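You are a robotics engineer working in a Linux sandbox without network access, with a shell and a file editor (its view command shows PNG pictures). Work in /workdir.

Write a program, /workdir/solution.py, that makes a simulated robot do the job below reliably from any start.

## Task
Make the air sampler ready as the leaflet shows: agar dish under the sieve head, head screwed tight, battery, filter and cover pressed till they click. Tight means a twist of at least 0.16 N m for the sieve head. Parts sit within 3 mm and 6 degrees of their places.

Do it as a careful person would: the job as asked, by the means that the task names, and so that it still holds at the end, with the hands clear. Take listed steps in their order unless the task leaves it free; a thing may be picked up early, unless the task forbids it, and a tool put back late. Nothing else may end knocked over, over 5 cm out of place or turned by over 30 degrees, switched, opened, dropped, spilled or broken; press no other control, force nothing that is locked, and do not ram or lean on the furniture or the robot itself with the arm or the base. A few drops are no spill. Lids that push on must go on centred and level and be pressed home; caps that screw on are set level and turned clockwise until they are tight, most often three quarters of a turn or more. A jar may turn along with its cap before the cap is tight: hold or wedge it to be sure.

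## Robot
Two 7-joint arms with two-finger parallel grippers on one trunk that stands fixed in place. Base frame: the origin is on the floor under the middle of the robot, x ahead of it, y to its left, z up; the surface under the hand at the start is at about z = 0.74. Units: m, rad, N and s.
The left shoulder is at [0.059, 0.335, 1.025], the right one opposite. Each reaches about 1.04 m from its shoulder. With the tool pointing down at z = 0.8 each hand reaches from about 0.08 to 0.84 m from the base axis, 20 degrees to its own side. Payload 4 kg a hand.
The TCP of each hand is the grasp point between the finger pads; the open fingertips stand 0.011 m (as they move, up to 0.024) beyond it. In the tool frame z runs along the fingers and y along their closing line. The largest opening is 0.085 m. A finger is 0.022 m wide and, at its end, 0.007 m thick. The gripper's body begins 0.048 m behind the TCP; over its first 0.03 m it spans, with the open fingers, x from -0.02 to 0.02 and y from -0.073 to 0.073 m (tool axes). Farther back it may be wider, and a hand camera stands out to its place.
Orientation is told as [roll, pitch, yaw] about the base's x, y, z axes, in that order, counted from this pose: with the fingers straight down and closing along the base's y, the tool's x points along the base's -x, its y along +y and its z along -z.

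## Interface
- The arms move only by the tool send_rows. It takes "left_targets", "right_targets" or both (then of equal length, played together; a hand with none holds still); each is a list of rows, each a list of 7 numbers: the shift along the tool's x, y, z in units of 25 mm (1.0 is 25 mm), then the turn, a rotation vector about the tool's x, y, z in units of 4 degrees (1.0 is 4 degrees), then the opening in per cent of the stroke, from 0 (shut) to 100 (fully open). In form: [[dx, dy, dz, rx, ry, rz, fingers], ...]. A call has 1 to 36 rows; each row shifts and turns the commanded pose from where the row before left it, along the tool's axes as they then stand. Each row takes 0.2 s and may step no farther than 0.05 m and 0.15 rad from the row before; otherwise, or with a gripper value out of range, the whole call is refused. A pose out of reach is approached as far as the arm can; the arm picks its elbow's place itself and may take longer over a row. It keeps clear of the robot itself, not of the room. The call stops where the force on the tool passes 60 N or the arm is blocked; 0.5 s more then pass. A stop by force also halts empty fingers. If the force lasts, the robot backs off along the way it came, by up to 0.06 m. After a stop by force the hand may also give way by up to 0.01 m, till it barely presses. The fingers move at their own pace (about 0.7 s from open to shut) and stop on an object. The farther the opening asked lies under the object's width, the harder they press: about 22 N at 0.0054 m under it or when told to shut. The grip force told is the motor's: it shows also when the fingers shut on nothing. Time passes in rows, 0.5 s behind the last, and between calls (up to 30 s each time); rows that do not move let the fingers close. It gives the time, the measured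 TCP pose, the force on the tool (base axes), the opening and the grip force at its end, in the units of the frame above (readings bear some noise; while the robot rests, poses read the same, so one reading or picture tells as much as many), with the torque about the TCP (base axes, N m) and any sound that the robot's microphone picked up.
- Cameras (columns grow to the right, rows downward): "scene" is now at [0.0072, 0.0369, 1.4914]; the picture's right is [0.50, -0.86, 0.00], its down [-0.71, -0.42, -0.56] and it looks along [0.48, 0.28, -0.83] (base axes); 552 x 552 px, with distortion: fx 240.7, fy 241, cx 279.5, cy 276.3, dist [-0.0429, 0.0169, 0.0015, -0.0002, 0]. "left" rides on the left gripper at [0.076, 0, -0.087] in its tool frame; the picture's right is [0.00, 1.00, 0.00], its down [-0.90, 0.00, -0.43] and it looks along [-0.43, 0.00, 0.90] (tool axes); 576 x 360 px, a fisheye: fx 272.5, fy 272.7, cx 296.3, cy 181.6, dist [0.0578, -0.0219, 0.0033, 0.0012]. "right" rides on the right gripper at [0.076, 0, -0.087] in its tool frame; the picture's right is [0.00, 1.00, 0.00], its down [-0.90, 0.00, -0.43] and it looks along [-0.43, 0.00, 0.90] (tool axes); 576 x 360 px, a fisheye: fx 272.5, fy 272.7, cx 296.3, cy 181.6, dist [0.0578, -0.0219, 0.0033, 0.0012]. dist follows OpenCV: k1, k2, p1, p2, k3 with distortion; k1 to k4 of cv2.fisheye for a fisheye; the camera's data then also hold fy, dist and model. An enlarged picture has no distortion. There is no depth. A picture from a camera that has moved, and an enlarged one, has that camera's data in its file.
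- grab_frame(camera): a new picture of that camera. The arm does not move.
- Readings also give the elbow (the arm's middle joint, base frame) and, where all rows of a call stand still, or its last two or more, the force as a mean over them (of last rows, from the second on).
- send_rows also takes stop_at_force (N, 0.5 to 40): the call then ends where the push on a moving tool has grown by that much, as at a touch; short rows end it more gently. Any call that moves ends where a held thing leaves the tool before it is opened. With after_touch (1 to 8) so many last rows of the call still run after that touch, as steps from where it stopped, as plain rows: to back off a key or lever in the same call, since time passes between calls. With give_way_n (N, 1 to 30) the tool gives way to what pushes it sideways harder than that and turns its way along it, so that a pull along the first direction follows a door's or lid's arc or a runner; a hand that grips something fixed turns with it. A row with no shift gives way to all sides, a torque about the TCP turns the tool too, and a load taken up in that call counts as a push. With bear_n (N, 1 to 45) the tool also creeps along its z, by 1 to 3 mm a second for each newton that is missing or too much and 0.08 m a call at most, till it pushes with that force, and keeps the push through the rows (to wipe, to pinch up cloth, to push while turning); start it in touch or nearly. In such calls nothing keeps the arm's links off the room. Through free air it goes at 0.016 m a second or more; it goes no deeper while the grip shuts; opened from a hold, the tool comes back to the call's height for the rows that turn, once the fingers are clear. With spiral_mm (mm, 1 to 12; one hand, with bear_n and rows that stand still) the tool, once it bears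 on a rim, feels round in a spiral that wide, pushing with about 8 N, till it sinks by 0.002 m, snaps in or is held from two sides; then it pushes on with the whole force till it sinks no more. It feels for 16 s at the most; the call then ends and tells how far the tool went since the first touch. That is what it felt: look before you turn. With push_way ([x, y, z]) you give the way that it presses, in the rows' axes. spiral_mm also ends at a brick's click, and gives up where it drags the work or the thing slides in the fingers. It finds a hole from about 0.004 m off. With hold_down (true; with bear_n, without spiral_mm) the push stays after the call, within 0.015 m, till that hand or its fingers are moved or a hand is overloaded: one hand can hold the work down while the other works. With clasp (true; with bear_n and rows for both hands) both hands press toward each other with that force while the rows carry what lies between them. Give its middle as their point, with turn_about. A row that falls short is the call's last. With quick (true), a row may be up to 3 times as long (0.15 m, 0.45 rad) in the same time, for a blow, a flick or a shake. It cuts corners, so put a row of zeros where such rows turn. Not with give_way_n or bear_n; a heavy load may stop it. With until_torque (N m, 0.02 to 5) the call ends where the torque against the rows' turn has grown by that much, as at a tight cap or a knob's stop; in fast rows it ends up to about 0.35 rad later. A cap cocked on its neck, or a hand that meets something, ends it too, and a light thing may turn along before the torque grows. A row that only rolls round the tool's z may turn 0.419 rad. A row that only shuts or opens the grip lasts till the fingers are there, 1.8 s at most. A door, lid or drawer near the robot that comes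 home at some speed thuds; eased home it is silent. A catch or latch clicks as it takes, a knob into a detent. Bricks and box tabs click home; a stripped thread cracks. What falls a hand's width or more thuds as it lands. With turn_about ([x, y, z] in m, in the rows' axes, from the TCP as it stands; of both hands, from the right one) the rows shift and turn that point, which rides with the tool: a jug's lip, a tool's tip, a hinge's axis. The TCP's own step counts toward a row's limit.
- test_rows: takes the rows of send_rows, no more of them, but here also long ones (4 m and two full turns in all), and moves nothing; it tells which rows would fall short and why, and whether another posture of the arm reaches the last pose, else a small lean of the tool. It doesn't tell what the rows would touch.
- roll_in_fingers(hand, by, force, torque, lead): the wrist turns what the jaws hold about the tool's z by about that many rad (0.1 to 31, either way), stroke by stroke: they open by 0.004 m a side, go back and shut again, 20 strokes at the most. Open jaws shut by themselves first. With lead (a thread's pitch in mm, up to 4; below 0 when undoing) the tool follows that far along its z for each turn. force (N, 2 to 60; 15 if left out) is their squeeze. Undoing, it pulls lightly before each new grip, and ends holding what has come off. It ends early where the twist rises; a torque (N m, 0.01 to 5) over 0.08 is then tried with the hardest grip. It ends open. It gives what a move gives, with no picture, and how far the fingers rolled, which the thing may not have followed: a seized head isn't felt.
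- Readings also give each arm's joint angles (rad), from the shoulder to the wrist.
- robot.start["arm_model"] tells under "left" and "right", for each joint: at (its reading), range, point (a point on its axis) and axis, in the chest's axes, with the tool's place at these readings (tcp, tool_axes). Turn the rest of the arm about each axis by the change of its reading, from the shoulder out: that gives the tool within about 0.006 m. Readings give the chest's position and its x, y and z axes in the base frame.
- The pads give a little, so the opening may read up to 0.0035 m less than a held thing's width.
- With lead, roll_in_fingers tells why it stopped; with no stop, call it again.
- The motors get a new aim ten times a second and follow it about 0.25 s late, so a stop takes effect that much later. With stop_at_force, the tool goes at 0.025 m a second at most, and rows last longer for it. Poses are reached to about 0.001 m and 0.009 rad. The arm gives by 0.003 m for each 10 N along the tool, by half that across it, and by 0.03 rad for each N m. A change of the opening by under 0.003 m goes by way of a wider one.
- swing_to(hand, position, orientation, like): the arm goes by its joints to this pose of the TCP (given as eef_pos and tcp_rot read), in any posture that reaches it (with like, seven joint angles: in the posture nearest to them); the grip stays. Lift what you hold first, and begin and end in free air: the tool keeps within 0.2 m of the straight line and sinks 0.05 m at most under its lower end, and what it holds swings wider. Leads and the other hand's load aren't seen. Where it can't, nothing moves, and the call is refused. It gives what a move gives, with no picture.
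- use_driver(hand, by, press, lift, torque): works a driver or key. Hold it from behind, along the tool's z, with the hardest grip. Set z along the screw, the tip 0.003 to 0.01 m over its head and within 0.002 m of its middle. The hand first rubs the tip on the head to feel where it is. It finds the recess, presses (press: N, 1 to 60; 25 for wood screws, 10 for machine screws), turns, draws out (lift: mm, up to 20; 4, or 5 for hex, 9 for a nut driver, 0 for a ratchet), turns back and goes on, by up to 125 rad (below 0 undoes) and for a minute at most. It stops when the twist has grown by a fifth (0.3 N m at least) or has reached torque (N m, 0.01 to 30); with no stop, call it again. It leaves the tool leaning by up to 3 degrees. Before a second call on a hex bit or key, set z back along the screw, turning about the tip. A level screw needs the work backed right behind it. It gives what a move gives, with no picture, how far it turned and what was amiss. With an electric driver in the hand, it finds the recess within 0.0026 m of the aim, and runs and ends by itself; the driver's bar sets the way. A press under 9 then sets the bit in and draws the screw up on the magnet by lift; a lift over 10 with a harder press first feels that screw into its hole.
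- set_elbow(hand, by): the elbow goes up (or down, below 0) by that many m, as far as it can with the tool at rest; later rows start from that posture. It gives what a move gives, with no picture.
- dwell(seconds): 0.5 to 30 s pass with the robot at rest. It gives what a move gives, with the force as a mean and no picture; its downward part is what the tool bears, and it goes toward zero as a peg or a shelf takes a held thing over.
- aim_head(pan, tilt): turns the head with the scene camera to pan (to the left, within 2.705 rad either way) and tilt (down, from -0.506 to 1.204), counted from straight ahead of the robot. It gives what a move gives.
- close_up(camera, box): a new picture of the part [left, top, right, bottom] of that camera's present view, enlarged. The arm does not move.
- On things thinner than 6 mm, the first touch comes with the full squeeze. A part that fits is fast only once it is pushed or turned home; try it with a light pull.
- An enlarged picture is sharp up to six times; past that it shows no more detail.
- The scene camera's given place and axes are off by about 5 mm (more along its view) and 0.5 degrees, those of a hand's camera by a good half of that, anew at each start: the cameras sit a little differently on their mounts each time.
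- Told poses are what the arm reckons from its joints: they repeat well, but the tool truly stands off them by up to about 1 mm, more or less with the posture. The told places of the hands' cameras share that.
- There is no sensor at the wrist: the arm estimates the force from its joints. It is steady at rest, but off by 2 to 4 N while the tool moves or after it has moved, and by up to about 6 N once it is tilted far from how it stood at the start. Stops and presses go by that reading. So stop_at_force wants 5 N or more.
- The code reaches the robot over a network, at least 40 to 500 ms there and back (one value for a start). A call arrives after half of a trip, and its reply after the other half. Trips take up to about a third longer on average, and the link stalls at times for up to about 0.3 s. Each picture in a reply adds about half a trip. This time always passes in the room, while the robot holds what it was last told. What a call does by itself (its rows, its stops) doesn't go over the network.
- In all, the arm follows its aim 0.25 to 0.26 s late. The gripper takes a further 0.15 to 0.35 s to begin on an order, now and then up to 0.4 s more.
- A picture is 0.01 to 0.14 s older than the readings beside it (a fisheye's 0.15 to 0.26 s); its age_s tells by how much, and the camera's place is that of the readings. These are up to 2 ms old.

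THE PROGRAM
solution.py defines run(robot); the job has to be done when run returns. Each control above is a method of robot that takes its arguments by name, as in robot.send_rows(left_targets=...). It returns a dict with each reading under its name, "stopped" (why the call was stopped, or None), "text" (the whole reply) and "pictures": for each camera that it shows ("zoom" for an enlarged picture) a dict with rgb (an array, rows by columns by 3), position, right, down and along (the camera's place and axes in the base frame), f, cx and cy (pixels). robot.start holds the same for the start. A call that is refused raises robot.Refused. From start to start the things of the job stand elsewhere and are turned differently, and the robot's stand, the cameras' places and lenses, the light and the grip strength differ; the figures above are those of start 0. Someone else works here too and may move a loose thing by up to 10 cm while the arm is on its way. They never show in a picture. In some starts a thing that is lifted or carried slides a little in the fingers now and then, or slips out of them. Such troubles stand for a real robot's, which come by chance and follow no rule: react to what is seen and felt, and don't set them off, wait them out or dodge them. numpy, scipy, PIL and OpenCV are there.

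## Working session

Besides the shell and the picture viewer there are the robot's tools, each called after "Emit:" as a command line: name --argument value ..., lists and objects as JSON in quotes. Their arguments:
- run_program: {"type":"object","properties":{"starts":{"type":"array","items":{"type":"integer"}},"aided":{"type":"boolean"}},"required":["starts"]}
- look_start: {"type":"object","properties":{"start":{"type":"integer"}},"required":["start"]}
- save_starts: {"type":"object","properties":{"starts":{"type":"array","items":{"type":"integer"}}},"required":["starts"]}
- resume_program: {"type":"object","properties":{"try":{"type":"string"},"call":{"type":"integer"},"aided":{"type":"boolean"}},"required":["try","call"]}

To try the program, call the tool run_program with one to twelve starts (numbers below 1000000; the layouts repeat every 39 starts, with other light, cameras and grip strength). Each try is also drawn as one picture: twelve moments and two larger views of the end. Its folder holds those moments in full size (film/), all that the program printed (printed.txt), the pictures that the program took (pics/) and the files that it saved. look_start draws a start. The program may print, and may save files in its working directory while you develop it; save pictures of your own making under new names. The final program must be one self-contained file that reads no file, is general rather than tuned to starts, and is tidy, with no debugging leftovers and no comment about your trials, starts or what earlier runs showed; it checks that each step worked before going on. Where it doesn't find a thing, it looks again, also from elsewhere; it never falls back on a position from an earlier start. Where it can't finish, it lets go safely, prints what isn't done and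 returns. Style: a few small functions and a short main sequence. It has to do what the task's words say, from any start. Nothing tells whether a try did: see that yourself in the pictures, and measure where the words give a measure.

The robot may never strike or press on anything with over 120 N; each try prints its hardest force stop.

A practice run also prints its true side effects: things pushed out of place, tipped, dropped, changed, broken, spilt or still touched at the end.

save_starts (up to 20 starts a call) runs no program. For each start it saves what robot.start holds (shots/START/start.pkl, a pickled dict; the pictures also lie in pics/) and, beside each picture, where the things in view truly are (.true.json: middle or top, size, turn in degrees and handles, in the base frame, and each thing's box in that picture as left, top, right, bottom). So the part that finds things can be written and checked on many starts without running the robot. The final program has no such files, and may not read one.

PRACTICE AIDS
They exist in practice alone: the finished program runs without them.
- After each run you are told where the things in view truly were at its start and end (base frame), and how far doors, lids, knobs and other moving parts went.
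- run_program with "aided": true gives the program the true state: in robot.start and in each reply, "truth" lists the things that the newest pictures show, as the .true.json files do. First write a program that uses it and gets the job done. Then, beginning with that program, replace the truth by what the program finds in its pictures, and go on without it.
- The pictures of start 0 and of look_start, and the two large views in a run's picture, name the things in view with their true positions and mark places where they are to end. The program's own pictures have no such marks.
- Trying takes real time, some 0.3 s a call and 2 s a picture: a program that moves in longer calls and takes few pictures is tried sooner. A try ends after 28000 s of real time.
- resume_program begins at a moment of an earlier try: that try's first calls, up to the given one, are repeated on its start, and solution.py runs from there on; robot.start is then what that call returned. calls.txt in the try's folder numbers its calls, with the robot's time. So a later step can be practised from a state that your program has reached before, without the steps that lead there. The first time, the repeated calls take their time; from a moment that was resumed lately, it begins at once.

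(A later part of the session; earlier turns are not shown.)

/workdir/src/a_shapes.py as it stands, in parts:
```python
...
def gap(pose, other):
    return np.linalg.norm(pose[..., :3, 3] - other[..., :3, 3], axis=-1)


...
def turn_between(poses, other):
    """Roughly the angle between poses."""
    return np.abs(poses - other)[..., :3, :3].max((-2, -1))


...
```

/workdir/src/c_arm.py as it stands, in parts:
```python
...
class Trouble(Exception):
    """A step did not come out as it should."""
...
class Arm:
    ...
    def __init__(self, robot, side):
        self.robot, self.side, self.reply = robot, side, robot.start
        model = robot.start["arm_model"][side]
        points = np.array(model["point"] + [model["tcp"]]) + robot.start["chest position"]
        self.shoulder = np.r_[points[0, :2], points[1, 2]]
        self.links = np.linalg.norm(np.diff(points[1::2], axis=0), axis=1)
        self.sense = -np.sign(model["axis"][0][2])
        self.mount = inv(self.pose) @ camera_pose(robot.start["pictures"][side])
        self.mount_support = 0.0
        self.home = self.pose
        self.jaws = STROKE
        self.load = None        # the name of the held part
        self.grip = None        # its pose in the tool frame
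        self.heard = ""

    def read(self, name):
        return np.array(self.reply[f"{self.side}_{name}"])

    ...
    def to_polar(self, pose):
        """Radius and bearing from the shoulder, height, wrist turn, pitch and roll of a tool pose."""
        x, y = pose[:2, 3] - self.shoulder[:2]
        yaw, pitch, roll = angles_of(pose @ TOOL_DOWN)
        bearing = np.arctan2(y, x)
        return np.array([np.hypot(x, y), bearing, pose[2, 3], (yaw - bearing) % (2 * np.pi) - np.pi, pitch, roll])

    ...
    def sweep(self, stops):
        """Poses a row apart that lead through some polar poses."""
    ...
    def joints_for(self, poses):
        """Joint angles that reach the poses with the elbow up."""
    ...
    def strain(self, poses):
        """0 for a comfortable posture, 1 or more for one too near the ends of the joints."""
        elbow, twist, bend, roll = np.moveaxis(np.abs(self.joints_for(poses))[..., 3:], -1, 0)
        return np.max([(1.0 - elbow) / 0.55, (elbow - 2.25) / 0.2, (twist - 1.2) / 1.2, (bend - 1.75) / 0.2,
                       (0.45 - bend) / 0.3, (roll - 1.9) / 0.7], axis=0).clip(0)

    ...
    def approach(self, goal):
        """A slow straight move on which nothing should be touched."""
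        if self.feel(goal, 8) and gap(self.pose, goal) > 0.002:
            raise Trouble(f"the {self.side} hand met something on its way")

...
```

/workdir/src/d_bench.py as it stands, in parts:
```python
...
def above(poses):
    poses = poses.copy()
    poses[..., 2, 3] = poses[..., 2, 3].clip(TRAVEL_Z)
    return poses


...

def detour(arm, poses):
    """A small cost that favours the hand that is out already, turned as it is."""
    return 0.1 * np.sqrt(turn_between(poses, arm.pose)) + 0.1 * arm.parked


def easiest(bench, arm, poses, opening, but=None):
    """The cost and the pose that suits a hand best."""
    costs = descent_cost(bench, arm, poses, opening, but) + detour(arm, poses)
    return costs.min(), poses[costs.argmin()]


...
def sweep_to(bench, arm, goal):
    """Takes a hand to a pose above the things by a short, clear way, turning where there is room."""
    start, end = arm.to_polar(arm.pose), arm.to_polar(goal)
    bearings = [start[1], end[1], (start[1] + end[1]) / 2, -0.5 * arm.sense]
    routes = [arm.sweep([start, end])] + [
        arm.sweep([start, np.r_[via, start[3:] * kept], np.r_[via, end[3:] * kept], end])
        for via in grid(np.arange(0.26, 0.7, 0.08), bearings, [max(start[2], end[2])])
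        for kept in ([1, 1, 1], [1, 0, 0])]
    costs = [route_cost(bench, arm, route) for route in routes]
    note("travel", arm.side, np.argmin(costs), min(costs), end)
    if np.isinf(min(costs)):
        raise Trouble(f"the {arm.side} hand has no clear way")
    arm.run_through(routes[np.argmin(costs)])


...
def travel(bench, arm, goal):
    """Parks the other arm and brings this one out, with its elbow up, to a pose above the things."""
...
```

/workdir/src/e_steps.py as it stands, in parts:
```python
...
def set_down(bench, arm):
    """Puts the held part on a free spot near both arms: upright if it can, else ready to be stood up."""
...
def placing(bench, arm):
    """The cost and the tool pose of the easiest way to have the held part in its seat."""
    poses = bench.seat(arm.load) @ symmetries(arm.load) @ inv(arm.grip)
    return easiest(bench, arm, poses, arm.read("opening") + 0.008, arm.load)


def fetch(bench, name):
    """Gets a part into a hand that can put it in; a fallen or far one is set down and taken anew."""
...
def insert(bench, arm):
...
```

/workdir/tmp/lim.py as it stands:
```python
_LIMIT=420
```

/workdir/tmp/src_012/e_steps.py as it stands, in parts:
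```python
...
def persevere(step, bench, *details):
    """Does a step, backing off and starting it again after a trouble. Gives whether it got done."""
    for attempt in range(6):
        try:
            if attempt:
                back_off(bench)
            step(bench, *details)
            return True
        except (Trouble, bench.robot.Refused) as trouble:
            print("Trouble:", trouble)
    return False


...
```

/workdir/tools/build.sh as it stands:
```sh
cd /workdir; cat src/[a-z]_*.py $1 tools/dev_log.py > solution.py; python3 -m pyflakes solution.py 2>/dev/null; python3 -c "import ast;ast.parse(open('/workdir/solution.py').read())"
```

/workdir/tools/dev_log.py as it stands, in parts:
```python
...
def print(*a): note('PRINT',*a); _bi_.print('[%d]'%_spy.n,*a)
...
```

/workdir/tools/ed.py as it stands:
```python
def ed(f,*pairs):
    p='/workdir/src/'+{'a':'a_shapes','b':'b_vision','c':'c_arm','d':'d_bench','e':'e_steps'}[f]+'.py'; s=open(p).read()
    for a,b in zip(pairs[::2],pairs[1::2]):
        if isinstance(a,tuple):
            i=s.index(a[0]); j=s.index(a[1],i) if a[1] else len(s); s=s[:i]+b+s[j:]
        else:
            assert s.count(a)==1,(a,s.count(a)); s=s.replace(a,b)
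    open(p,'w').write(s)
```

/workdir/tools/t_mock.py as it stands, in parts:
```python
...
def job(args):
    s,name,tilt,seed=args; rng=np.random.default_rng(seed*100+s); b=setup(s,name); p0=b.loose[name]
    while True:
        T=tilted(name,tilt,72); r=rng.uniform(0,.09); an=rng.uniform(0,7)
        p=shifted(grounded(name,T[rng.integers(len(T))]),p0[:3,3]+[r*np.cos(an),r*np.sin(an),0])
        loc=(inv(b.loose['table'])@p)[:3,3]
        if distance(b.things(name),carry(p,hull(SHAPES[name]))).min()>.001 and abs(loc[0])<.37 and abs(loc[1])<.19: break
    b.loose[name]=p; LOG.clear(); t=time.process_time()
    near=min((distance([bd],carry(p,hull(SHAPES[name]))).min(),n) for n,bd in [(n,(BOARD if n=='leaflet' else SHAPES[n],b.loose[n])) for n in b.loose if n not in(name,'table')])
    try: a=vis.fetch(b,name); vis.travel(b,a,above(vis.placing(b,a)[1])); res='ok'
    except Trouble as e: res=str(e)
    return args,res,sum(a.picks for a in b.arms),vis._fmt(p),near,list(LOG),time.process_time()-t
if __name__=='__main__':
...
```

```bash
cd /workdir/tools && cat > ../tmp/m1.py <<'EOF'
import sys; sys.path.insert(0,'/workdir/tools')
from t_mock import *
def nt(*a): print(*map(vis._fmt,a))
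vis.note=nt
_s=vis.sweep_to
def st(b,a,g):
    try: _s(b,a,g)
    except Trouble:
        print(a.to_polar(a.pose),a.to_polar(g)); r=a.sweep([a.to_polar(a.pose),a.to_polar(g)]); print(a.strain(r),a.joints_for(r)[:,3:]); raise
vis.sweep_to=st
print(job((19,'cover',141,2))[:4])
EOF
python3 ../tmp/m1.py
```

```text
travel left 0 2.4 [ 0.26  1.5   1.   -1.5   0.    0.  ]
travel right 0 1 [0.26 0.08 1.   1.5  0.   0.  ]
plan take the cover 50.8 right <410.2 -8.6 778.6 | 67.3 -41.1 8.3> 0.0615 0.0775
travel right 0 4 [ 0.27  0.74  1.   -2.    0.    0.  ]
travel right 0 2.21 [ 0.48  0.74  0.91 -2.71 -0.72  0.15]
plan take the cover 50.6 right <410.2 -8.6 778.6 | 67.3 -41.1 8.3> 0.0615 0.0775
at <410.2 -8.6 778.6 | 67.3 -41.1 8.3> [0. 0. 0.]
plan set the cover down 47.9 right <608.1 168.1 764.1 | -105.0 55.0 0.0>
travel right 0 inf [0.74 0.74 0.91 0.57 0.96 0.  ]
[ 0.48  0.74  0.91 -2.71 -0.72  0.15] [0.74 0.74 0.91 0.57 0.96 0.  ]
[0.01 0.   0.   0.   0.   0.   0.   0.   0.   0.   0.   0.   0.   0.   0.   0.   0.   0.   0.   0.   0.   0.   0.   0.   0.   0.   0.   0.   0.29 0.65 0.96 1.06 0.84
 0.49 0.32 0.3  0.27] [[ 2.08 -1.21  0.65 -1.18]
 [ 1.98 -1.03  0.71 -1.31]
 [ 1.89 -0.88  0.77 -1.4 ]
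 [ 1.79 -0.76  0.84 -1.47]
 [ 1.7  -0.65  0.91 -1.52]
 [ 1.61 -0.57  0.98 -1.55]
 [ 1.52 -0.49  1.05 -1.56]
 [ 1.44 -0.42  1.11 -1.57]
 [ 1.36 -0.35  1.17 -1.56]
 [ 1.28 -0.29  1.22 -1.54]
 [ 1.22 -0.23  1.27 -1.52]
 [ 1.16 -0.18  1.31 -1.49]
 [ 1.11 -0.12  1.33 -1.45]
 [ 1.07 -0.07  1.35 -1.41]
 [ 1.04 -0.02  1.36 -1.36]
 [ 1.03  0.03  1.35 -1.31]
 [ 1.03  0.08  1.33 -1.26]
 [ 1.04  0.12  1.3  -1.21]
 [ 1.06  0.17  1.26 -1.16]
 [ 1.09  0.21  1.2  -1.11]
 [ 1.13  0.25  1.14 -1.07]
 [ 1.18  0.29  1.06 -1.02]
 [ 1.23  0.33  0.98 -0.97]
 [ 1.29  0.36  0.89 -0.92]
 [ 1.34  0.39  0.79 -0.87]
 [ 1.4   0.42  0.69 -0.82]
 [ 1.45  0.44  0.58 -0.76]
 [ 1.5   0.45  0.47 -0.68]
 [ 1.55  0.42  0.36 -0.56]
 [ 1.58  0.32  0.25 -0.37]
 [ 1.61 -0.01  0.16  0.04]
 [ 1.63 -0.78  0.13  0.9 ]
 [ 1.63 -1.35  0.2   1.57]
 [ 1.62 -1.54  0.3   1.84]
 [ 1.59 -1.58  0.42  1.97]
 [ 1.54 -1.56  0.53  2.03]
 [ 1.48 -1.52  0.65  2.07]]
((19, 'cover', 141, 2), 'the right hand has no clear way', 1, '<410.1 -4.6 766.6 | -115.0 -39.0 0.0>')
```

```bash
cd /workdir && python3 - <<'EOF'
import sys; sys.path.insert(0,'tools')
from ed import ed
ed('c','''        self.heard = ""

''','''        self.heard = ""
        self.shunned = []       # poses that it could not get to

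''','''            raise Trouble(f"the {self.side} hand met something on its way")''','''            self.shunned.append(goal)
            raise Trouble(f"the {self.side} hand met something on its way")''')
ed('d',('def detour','def easiest'),'''def detour(arm, poses):
    """A cost that favours the hand that is out already, turned as it is, and not as it failed before."""
    failures = sum((gap(poses, goal) < 0.2) & (turn_between(poses, goal) < 0.3) for goal in arm.shunned)
    return 0.1 * np.sqrt(turn_between(poses, arm.pose)) + 0.1 * arm.parked + failures ** 2


''','''        raise Trouble(f"the {arm.side} hand has no clear way")''','''        arm.shunned.append(goal)
        raise Trouble(f"the {arm.side} hand has no clear way")''')
s=open('tools/t_mock.py').read()
s=s.replace('''    try: a=vis.fetch(b,name); vis.travel(b,a,above(vis.placing(b,a)[1])); res='ok'
    except Trouble as e: res=str(e)
''','''    for attempt in range(6):
        try:
            for a in b.arms:
                if a.load: vis.set_down(b,a)
            a=vis.fetch(b,name); vis.travel(b,a,above(vis.placing(b,a)[1])); res='ok'; break
        except Trouble as e:
            res=str(e)
            if 'no hand has room' in res: break
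''')
open('tools/t_mock.py','w').write(s)
EOF
python3 tmp/m1.py | grep -v "^ \[" | cut -c1-150; sh tools/build.sh tmp/lim.py
```

```text
travel left 0 2.4 [ 0.26  1.5   1.   -1.5   0.    0.  ]
travel right 0 1 [0.26 0.08 1.   1.5  0.   0.  ]
plan take the cover 50.8 right <410.2 -8.6 778.6 | 67.3 -41.1 8.3> 0.0615 0.0775
travel right 0 4 [ 0.27  0.74  1.   -2.    0.    0.  ]
travel right 0 2.21 [ 0.48  0.74  0.91 -2.71 -0.72  0.15]
plan take the cover 50.6 right <410.2 -8.6 778.6 | 67.3 -41.1 8.3> 0.0615 0.0775
at <410.2 -8.6 778.6 | 67.3 -41.1 8.3> [0. 0. 0.]
plan set the cover down 47.9 right <608.1 168.1 764.1 | -105.0 55.0 0.0>
travel right 0 inf [0.74 0.74 0.91 0.57 0.96 0.  ]
[ 0.48  0.74  0.91 -2.71 -0.72  0.15] [0.74 0.74 0.91 0.57 0.96 0.  ]
[0.01 0.   0.   0.   0.   0.   0.   0.   0.   0.   0.   0.   0.   0.   0.   0.   0.   0.   0.   0.   0.   0.   0.   0.   0.   0.   0.   0.   0.29 0.65
 0.49 0.32 0.3  0.27] [[ 2.08 -1.21  0.65 -1.18]
plan set the cover down 48.9 right <608.1 168.1 764.1 | -105.0 55.0 0.0>
travel right 0 inf [0.74 0.74 0.91 0.57 0.96 0.  ]
[ 0.48  0.74  0.91 -2.71 -0.72  0.15] [0.74 0.74 0.91 0.57 0.96 0.  ]
[0.01 0.   0.   0.   0.   0.   0.   0.   0.   0.   0.   0.   0.   0.   0.   0.   0.   0.   0.   0.   0.   0.   0.   0.   0.   0.   0.   0.   0.29 0.65
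 0.49 0.32 0.3  0.27] [[ 2.08 -1.21  0.65 -1.18]
plan set the cover down 51.9 right <608.1 168.1 764.1 | -105.0 55.0 0.0>
travel right 0 inf [0.74 0.74 0.91 0.57 0.96 0.  ]
[ 0.48  0.74  0.91 -2.71 -0.72  0.15] [0.74 0.74 0.91 0.57 0.96 0.  ]
[0.01 0.   0.   0.   0.   0.   0.   0.   0.   0.   0.   0.   0.   0.   0.   0.   0.   0.   0.   0.   0.   0.   0.   0.   0.   0.   0.   0.   0.29 0.65
 0.49 0.32 0.3  0.27] [[ 2.08 -1.21  0.65 -1.18]
plan set the cover down 56.9 right <608.1 168.1 764.1 | -105.0 55.0 0.0>
travel right 0 inf [0.74 0.74 0.91 0.57 0.96 0.  ]
[ 0.48  0.74  0.91 -2.71 -0.72  0.15] [0.74 0.74 0.91 0.57 0.96 0.  ]
[0.01 0.   0.   0.   0.   0.   0.   0.   0.   0.   0.   0.   0.   0.   0.   0.   0.   0.   0.   0.   0.   0.   0.   0.   0.   0.   0.   0.   0.29 0.65
 0.49 0.32 0.3  0.27] [[ 2.08 -1.21  0.65 -1.18]
plan set the cover down 61.5 right <603.6 0.5 772.1 | -120.0 40.0 0.0>
travel right 0 7.06 [0.64 0.55 0.91 0.5  0.7  0.  ]
plan set the cover down 61.4 right <603.6 0.5 772.1 | -120.0 40.0 0.0>
set down [ 0.  0. -1.] [0. 0. 0.]
plan take the cover 1.68 left <625.6 38.5 787.1 | -120.0 -52.0 0.0> 0.018 0.034
travel right 40 4.2 [0.26 0.08 1.   1.5  0.   0.  ]
travel left 0 3 [ 0.27 -0.48  1.    1.52  0.    0.  ]
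travel left 0 2.03 [ 0.64 -0.48  0.91  1.52 -0.91  0.  ]
plan take the cover 1.45 left <625.6 38.5 787.1 | -120.0 -52.0 0.0> 0.018 0.034
at <625.6 38.5 787.1 | -120.0 -52.0 0.0> [0. 0. 0.]
travel left 34 4.88 [ 0.65 -0.08  0.91  0.06  0.14 -0.  ]
((19, 'cover', 141, 2), 'ok', 2, '<410.1 -4.6 766.6 | -115.0 -39.0 0.0>')
```

Emit:
run_program --starts '[45,48,49,53,54,55,57,58,79,84,87,88]' --aided true

```text
start 45: the program ran to its end; ended at 376 s after 175 calls; force stops 0; side effects: none; picture: runs/025_start45/film.png
truly, at the start (base frame, m): air sampler middle [0.641, -0.113, 0.772], turned -131.0 degrees; agar dish middle [0.546, -0.049, 0.747], turned 11.0 degrees; battery pack middle [0.603, 0.036, 0.765], turned 72.0 degrees; exhaust filter middle [0.696, 0.165, 0.764], turned 156.0 degrees; sieve head middle [0.531, -0.342, 0.756], turned -49.0 degrees; dust cover middle [0.386, -0.263, 0.753], turned -37.0 degrees; leaflet middle [0.759, -0.179, 0.887], turned -135.0 degrees
truly, at the end (base frame, m): air sampler middle [0.64, -0.114, 0.772], turned -131.0 degrees; agar dish middle [0.604, -0.155, 0.807], turned 9.0 degrees; battery pack middle [0.685, -0.063, 0.814], turned 48.0 degrees; exhaust filter middle [0.648, -0.105, 0.814], turned 156.0 degrees; sieve head middle [0.604, -0.155, 0.808], turned -31.0 degrees; dust cover middle [0.604, -0.155, 0.831], turned -40.0 degrees
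[175] The air sampler is ready.

start 48: the program ran to its end; ended at 396 s after 175 calls; force stops 0; side effects: none; picture: runs/025_start48/film.png
truly, at the start (base frame, m): air sampler middle [0.66, 0.126, 0.772], turned 7.0 degrees; agar dish middle [0.553, 0.222, 0.747], turned -87.0 degrees; battery pack middle [0.805, 0.355, 0.765], turned 128.0 degrees; exhaust filter middle [0.761, 0.235, 0.764], turned 180.0 degrees; sieve head middle [0.544, -0.057, 0.756], turned 154.0 degrees; dust cover middle [0.47, 0.005, 0.753], turned -22.0 degrees; leaflet middle [0.759, -0.038, 0.887], turned -135.0 degrees
truly, at the end (base frame, m): air sampler middle [0.66, 0.126, 0.772], turned 7.0 degrees; agar dish middle [0.715, 0.132, 0.807], turned -91.0 degrees; battery pack middle [0.593, 0.118, 0.813], turned 7.0 degrees; exhaust filter middle [0.648, 0.124, 0.814], turned 179.0 degrees; sieve head middle [0.715, 0.132, 0.808], turned 151.0 degrees; dust cover middle [0.715, 0.132, 0.831], turned -74.0 degrees
truly, parts that move: sample box right back ear turns from 90 (shut) to 0 (open) degrees: 0 at the start, 0 to 0 on the way, 0 at the end; sample box right lid wing turns from 90 (shut) to 0 (open) degrees: 0 at the start, 0 to 0 on the way, 0 at the end; sample box right side turns from 90 (shut) to 0 (open) degrees: 0 at the start, 0 to 0 on the way, 0 at the end
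[26] Trouble: stopped in row 5 (left hand): the held thing left the tool; the commanded pose is now the measured one
[175] The air sampler is ready.

start 49: the program ran to its end; ended at 330 s after 169 calls; force stops 0; side effects: none; picture: runs/025_start49/film.png
truly, at the start (base frame, m): air sampler middle [0.679, 0.244, 0.772], turned 26.0 degrees; agar dish middle [0.451, -0.002, 0.747], turned 136.0 degrees; battery pack middle [0.574, 0.116, 0.765], turned 41.0 degrees; exhaust filter middle [0.794, 0.068, 0.764], turned 119.0 degrees; sieve head middle [0.501, 0.098, 0.756], turned -129.0 degrees; dust cover middle [0.342, -0.135, 0.753], turned -102.0 degrees; leaflet middle [0.629, -0.127, 0.887], turned -137.0 degrees
truly, at the end (base frame, m): air sampler middle [0.679, 0.244, 0.772], turned 26.0 degrees; agar dish middle [0.728, 0.268, 0.807], turned -160.0 degrees; battery pack middle [0.617, 0.214, 0.813], turned -154.0 degrees; exhaust filter middle [0.668, 0.238, 0.814], turned 97.0 degrees; sieve head middle [0.728, 0.267, 0.808], turned -132.0 degrees; dust cover middle [0.728, 0.267, 0.831], turned -46.0 degrees; leaflet middle [0.629, -0.127, 0.887], turned -137.0 degrees
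[169] The air sampler is ready.

start 53: the program ran to its end; ended at 371 s after 163 calls; force stops 0; side effects: none; picture: runs/025_start53/film.png
truly, at the start (base frame, m): air sampler middle [0.319, 0.406, 0.772], turned -91.0 degrees; agar dish middle [0.3, 0.1, 0.747], turned 77.0 degrees; battery pack middle [0.276, 0.579, 0.765], turned 173.0 degrees; exhaust filter middle [0.462, 0.636, 0.764], turned -136.0 degrees; sieve head middle [0.341, 0.229, 0.756], turned -57.0 degrees; dust cover middle [0.433, 0.088, 0.753], turned -111.0 degrees; leaflet middle [0.553, 0.323, 0.887], turned -90.0 degrees
truly, at the end (base frame, m): air sampler middle [0.319, 0.406, 0.772], turned -91.0 degrees; agar dish middle [0.319, 0.351, 0.807], turned 86.0 degrees; battery pack middle [0.32, 0.474, 0.813], turned -90.0 degrees; exhaust filter middle [0.319, 0.418, 0.814], turned -139.0 degrees; sieve head middle [0.319, 0.351, 0.808], turned -58.0 degrees; dust cover middle [0.319, 0.351, 0.831], turned -166.0 degrees; tin middle [0.128, 0.83, 0.748], turned -90.0 degrees; desiccant middle [0.198, 0.9, 0.748], turned 7.0 degrees
truly, parts that move: sample box right back ear turns from 90 (shut) to 0 (open) degrees: 0 at the start, 0 to 0 on the way, 0 at the end; sample box right lid wing turns from 90 (shut) to 0 (open) degrees: 0 at the start, 0 to 0 on the way, 0 at the end; sample box right side turns from 90 (shut) to 0 (open) degrees: 0 at the start, 0 to 0 on the way, 0 at the end
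[163] The air sampler is ready.

start 54: the program ran to its end; ended at 1128 s after 420 calls; force stops 0; side effects: none; picture: runs/025_start54/film.png
truly, at the start (base frame, m): air sampler middle [0.513, -0.146, 0.772], turned 152.0 degrees; agar dish middle [0.497, -0.354, 0.747], turned -101.0 degrees; battery pack middle [0.653, 0.022, 0.765], turned -120.0 degrees; exhaust filter middle [0.708, 0.046, 0.764], turned 122.0 degrees; sieve head middle [0.572, -0.006, 0.756], turned -178.0 degrees; dust cover middle [0.342, -0.183, 0.753], turned -173.0 degrees; leaflet middle [0.775, -0.161, 0.887], turned -135.0 degrees
truly, at the end (base frame, m): air sampler middle [0.513, -0.146, 0.772], turned 152.0 degrees; agar dish middle [0.464, -0.121, 0.807], turned -102.0 degrees; battery pack middle [0.573, -0.178, 0.813], turned 152.0 degrees; exhaust filter middle [0.524, -0.152, 0.814], turned 118.0 degrees; sieve head middle [0.572, -0.006, 0.756], turned -178.0 degrees; dust cover middle [0.342, -0.183, 0.753], turned -173.0 degrees; leaflet middle [0.775, -0.161, 0.887], turned -135.0 degrees
truly, parts that move: sample box right back ear turns from 90 (shut) to 0 (open) degrees: 0 at the start, 0 to 0 on the way, 0 at the end; sample box right lid wing turns from 90 (shut) to 0 (open) degrees: 0 at the start, 0 to 0 on the way, 0 at the end
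[85] Trouble: the head is no longer where it was
[94] Trouble: the dish does not sit in its place
[115] Trouble: the dish is nowhere to be seen
[147] Trouble: the dish is nowhere to be seen
[174] Trouble: the dish is nowhere to be seen
[201] Trouble: the dish is nowhere to be seen
[228] Trouble: the dish is nowhere to be seen
[255] Trouble: the dish is nowhere to be seen
[282] Trouble: the dish is nowhere to be seen
[309] Trouble: the dish is nowhere to be seen
[336] Trouble: the dish is nowhere to be seen
[374] Trouble: the dish is nowhere to be seen
[401] Trouble: the dish is nowhere to be seen
[421] dev call limit

start 55: the program ran to its end; ended at 392 s after 193 calls; force stops 0; side effects: none; picture: runs/025_start55/film.png
truly, at the start (base frame, m): air sampler middle [0.607, -0.023, 0.772], turned -70.0 degrees; agar dish middle [0.537, -0.175, 0.747], turned -166.0 degrees; battery pack middle [0.693, 0.09, 0.765], turned -38.0 degrees; exhaust filter middle [0.737, 0.182, 0.764], turned -81.0 degrees; sieve head middle [0.484, -0.279, 0.756], turned 82.0 degrees; dust cover middle [0.411, -0.084, 0.753], turned 17.0 degrees; leaflet middle [0.759, -0.179, 0.887], turned -135.0 degrees
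truly, at the end (base frame, m): air sampler middle [0.607, -0.023, 0.772], turned -70.0 degrees; agar dish middle [0.627, -0.074, 0.807], turned -165.0 degrees; battery pack middle [0.583, 0.041, 0.813], turned -70.0 degrees; exhaust filter middle [0.603, -0.012, 0.814], turned -86.0 degrees; sieve head middle [0.626, -0.075, 0.808], turned 58.0 degrees; dust cover middle [0.626, -0.075, 0.831], turned 18.0 degrees
[193] The air sampler is ready.

start 57: the program ran to its end; ended at 341 s after 175 calls; force stops 0; side effects: none; picture: runs/025_start57/film.png
truly, at the start (base frame, m): air sampler middle [0.45, 0.28, 0.772], turned -23.0 degrees; agar dish middle [0.495, 0.036, 0.747], turned -87.0 degrees; battery pack middle [0.346, 0.455, 0.765], turned -119.0 degrees; exhaust filter middle [0.469, 0.57, 0.764], turned -85.0 degrees; sieve head middle [0.486, 0.117, 0.756], turned -140.0 degrees; dust cover middle [0.368, 0.017, 0.753], turned 47.0 degrees; leaflet middle [0.652, 0.305, 0.887], turned -87.0 degrees
truly, at the end (base frame, m): air sampler middle [0.45, 0.28, 0.772], turned -23.0 degrees; agar dish middle [0.501, 0.258, 0.807], turned -91.0 degrees; battery pack middle [0.387, 0.306, 0.814], turned 157.0 degrees; exhaust filter middle [0.439, 0.285, 0.814], turned -88.0 degrees; sieve head middle [0.501, 0.259, 0.808], turned -166.0 degrees; dust cover middle [0.501, 0.259, 0.831], turned 49.0 degrees; tin middle [0.228, 0.83, 0.748], turned -90.0 degrees; logger middle [0.158, 0.905, 0.748], turned -6.0 degrees
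truly, parts that move: sample box right lid wing turns from 90 (shut) to 0 (open) degrees: 0 at the start, 0 to 0 on the way, 0 at the end
[78] Trouble: stopped in row 6 (left hand): the held thing left the tool; the commanded pose is now the measured one
[175] The air sampler is ready.

start 58: the program ran to its end; ended at 426 s after 188 calls; force stops 0; side effects: none; picture: runs/025_start58/film.png
truly, at the start (base frame, m): air sampler middle [0.755, 0.242, 0.772], turned 139.0 degrees; agar dish middle [0.445, -0.074, 0.747], turned 69.0 degrees; battery pack middle [0.57, 0.011, 0.765], turned 96.0 degrees; exhaust filter middle [0.704, 0.107, 0.764], turned 120.0 degrees; sieve head middle [0.66, 0.163, 0.756], turned -124.0 degrees; dust cover middle [0.336, -0.033, 0.753], turned 62.0 degrees; leaflet middle [0.709, -0.088, 0.887], turned -134.0 degrees
truly, at the end (base frame, m): air sampler middle [0.755, 0.241, 0.772], turned 139.0 degrees; agar dish middle [0.714, 0.278, 0.807], turned 67.0 degrees; battery pack middle [0.806, 0.197, 0.813], turned 139.0 degrees; exhaust filter middle [0.764, 0.234, 0.814], turned 123.0 degrees; sieve head middle [0.714, 0.278, 0.808], turned -128.0 degrees; dust cover middle [0.714, 0.278, 0.831], turned 92.0 degrees
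[153] Trouble: stopped in row 8 (left hand): the held thing left the tool; the commanded pose is now the measured one
[188] The air sampler is ready.

start 79: the program ran to its end; ended at 304 s after 166 calls; force stops 0; side effects: none; picture: runs/025_start79/film.png
truly, at the start (base frame, m): air sampler middle [0.364, 0.406, 0.772], turned -69.0 degrees; agar dish middle [0.226, 0.614, 0.747], turned -118.0 degrees; battery pack middle [0.39, 0.601, 0.765], turned -9.0 degrees; exhaust filter middle [0.473, 0.642, 0.764], turned 86.0 degrees; sieve head middle [0.426, 0.218, 0.756], turned 77.0 degrees; dust cover middle [0.295, 0.236, 0.753], turned -110.0 degrees; leaflet middle [0.566, 0.392, 0.887], turned -91.0 degrees
truly, at the end (base frame, m): air sampler middle [0.364, 0.406, 0.772], turned -69.0 degrees; agar dish middle [0.383, 0.355, 0.807], turned -116.0 degrees; battery pack middle [0.34, 0.47, 0.814], turned -69.0 degrees; exhaust filter middle [0.36, 0.418, 0.814], turned 85.0 degrees; sieve head middle [0.383, 0.355, 0.808], turned 80.0 degrees; dust cover middle [0.383, 0.355, 0.831], turned -106.0 degrees; tin middle [0.128, 0.93, 0.748], turned -90.0 degrees
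[166] The air sampler is ready.

start 84: the program ran to its end; ended at 1212 s after 420 calls; force stops 0; side effects: sampler filter on the floor; picture: runs/025_start84/film.png
truly, at the start (base frame, m): air sampler middle [0.641, -0.113, 0.772], turned -131.0 degrees; agar dish middle [0.546, -0.049, 0.747], turned 11.0 degrees; battery pack middle [0.603, 0.036, 0.765], turned 72.0 degrees; exhaust filter middle [0.696, 0.165, 0.764], turned 156.0 degrees; sieve head middle [0.531, -0.342, 0.756], turned -49.0 degrees; dust cover middle [0.386, -0.263, 0.753], turned -37.0 degrees; leaflet middle [0.759, -0.179, 0.887], turned -135.0 degrees
truly, at the end (base frame, m): air sampler middle [0.641, -0.113, 0.772], turned -131.0 degrees; agar dish middle [0.546, -0.049, 0.747], turned 11.0 degrees; battery pack middle [0.685, -0.063, 0.814], turned 49.0 degrees; exhaust filter middle [0.534, 0.4, 0.016], turned -174.0 degrees; sieve head middle [0.531, -0.342, 0.756], turned -49.0 degrees; dust cover middle [0.386, -0.263, 0.753], turned -37.0 degrees; tin middle [0.819, 0.496, 0.748], turned -135.0 degrees; desiccant middle [0.918, 0.496, 0.748], turned -38.0 degrees; leaflet middle [0.759, -0.179, 0.887], turned -135.0 degrees; logger middle [0.822, 0.599, 0.748], turned -51.0 degrees; sample box right back ear middle [1.014, 0.545, 0.741], turned to 0.0 degrees (shut 90.0, open 0.0); sample box right lid wing middle [1.084, 0.489, 0.741], turned to 0.0 degrees (shut 90.0, open 0.0)
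truly, parts that move: sample box right back ear turns from 90 (shut) to 0 (open) degrees: 0 at the start, 0 to 0 on the way, 0 at the end; sample box right lid wing turns from 90 (shut) to 0 (open) degrees: 0 at the start, 0 to 0 on the way, 0 at the end
[49] Trouble: the filter is no longer where it was
[62] Trouble: stopped in row 5 (left hand): the held thing left the tool; the commanded pose is now the measured one
[81] Trouble: the filter is nowhere to be seen
[101] Trouble: the filter is nowhere to be seen
[121] Trouble: the filter is nowhere to be seen
[141] Trouble: the filter is nowhere to be seen
[161] Trouble: the filter is nowhere to be seen
[181] Trouble: the filter is nowhere to be seen
[201] Trouble: the filter is nowhere to be seen
[221] Trouble: the filter is nowhere to be seen
[241] Trouble: the filter is nowhere to be seen
[261] Trouble: the filter is nowhere to be seen
[281] Trouble: the filter is nowhere to be seen
[301] Trouble: the filter is nowhere to be seen
[321] Trouble: the filter is nowhere to be seen
[341] Trouble: the filter is nowhere to be seen
[361] Trouble: the filter is nowhere to be seen
[381] Trouble: the filter is nowhere to be seen
[401] Trouble: the filter is nowhere to be seen
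[421] dev call limit

start 87: the program ran to its end; ended at 349 s after 165 calls; force stops 0; side effects: none; picture: runs/025_start87/film.png
truly, at the start (base frame, m): air sampler middle [0.66, 0.126, 0.772], turned 7.0 degrees; agar dish middle [0.553, 0.222, 0.747], turned -87.0 degrees; battery pack middle [0.805, 0.355, 0.765], turned 128.0 degrees; exhaust filter middle [0.761, 0.235, 0.764], turned 180.0 degrees; sieve head middle [0.544, -0.057, 0.756], turned 154.0 degrees; dust cover middle [0.47, 0.005, 0.753], turned -22.0 degrees; leaflet middle [0.759, -0.038, 0.887], turned -135.0 degrees
truly, at the end (base frame, m): air sampler middle [0.66, 0.126, 0.772], turned 7.0 degrees; agar dish middle [0.715, 0.132, 0.807], turned -90.0 degrees; battery pack middle [0.593, 0.118, 0.813], turned 7.0 degrees; exhaust filter middle [0.648, 0.124, 0.814], turned -174.0 degrees; sieve head middle [0.715, 0.132, 0.808], turned 155.0 degrees; dust cover middle [0.715, 0.132, 0.831], turned -76.0 degrees
truly, parts that move: sample box right lid wing turns from 90 (shut) to 0 (open) degrees: 0 at the start, 0 to 0 on the way, 0 at the end; sample box right back ear turns from 90 (shut) to 0 (open) degrees: 0 at the start, 0 to 0 on the way, 0 at the end; sample box right side turns from 90 (shut) to 0 (open) degrees: 0 at the start, 0 to 0 on the way, 0 at the end
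[165] The air sampler is ready.

start 88: the program ran to its end; ended at 426 s after 212 calls; force stops 0; side effects: none; picture: runs/025_start88/film.png
truly, at the start (base frame, m): air sampler middle [0.679, 0.244, 0.772], turned 26.0 degrees; agar dish middle [0.451, -0.002, 0.747], turned 136.0 degrees; battery pack middle [0.574, 0.116, 0.765], turned 41.0 degrees; exhaust filter middle [0.794, 0.068, 0.764], turned 119.0 degrees; sieve head middle [0.501, 0.098, 0.756], turned -129.0 degrees; dust cover middle [0.342, -0.135, 0.753], turned -102.0 degrees; leaflet middle [0.629, -0.127, 0.887], turned -137.0 degrees
truly, at the end (base frame, m): air sampler middle [0.679, 0.244, 0.772], turned 26.0 degrees; agar dish middle [0.729, 0.267, 0.807], turned 133.0 degrees; battery pack middle [0.617, 0.214, 0.813], turned 26.0 degrees; exhaust filter middle [0.668, 0.238, 0.814], turned -145.0 degrees; sieve head middle [0.728, 0.267, 0.808], turned -179.0 degrees; dust cover middle [0.728, 0.267, 0.831], turned -71.0 degrees; leaflet middle [0.629, -0.127, 0.887], turned -137.0 degrees
[162] Trouble: the head does not come tight
[188] Trouble: the cover is no longer where it was
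[212] The air sampler is ready.
```

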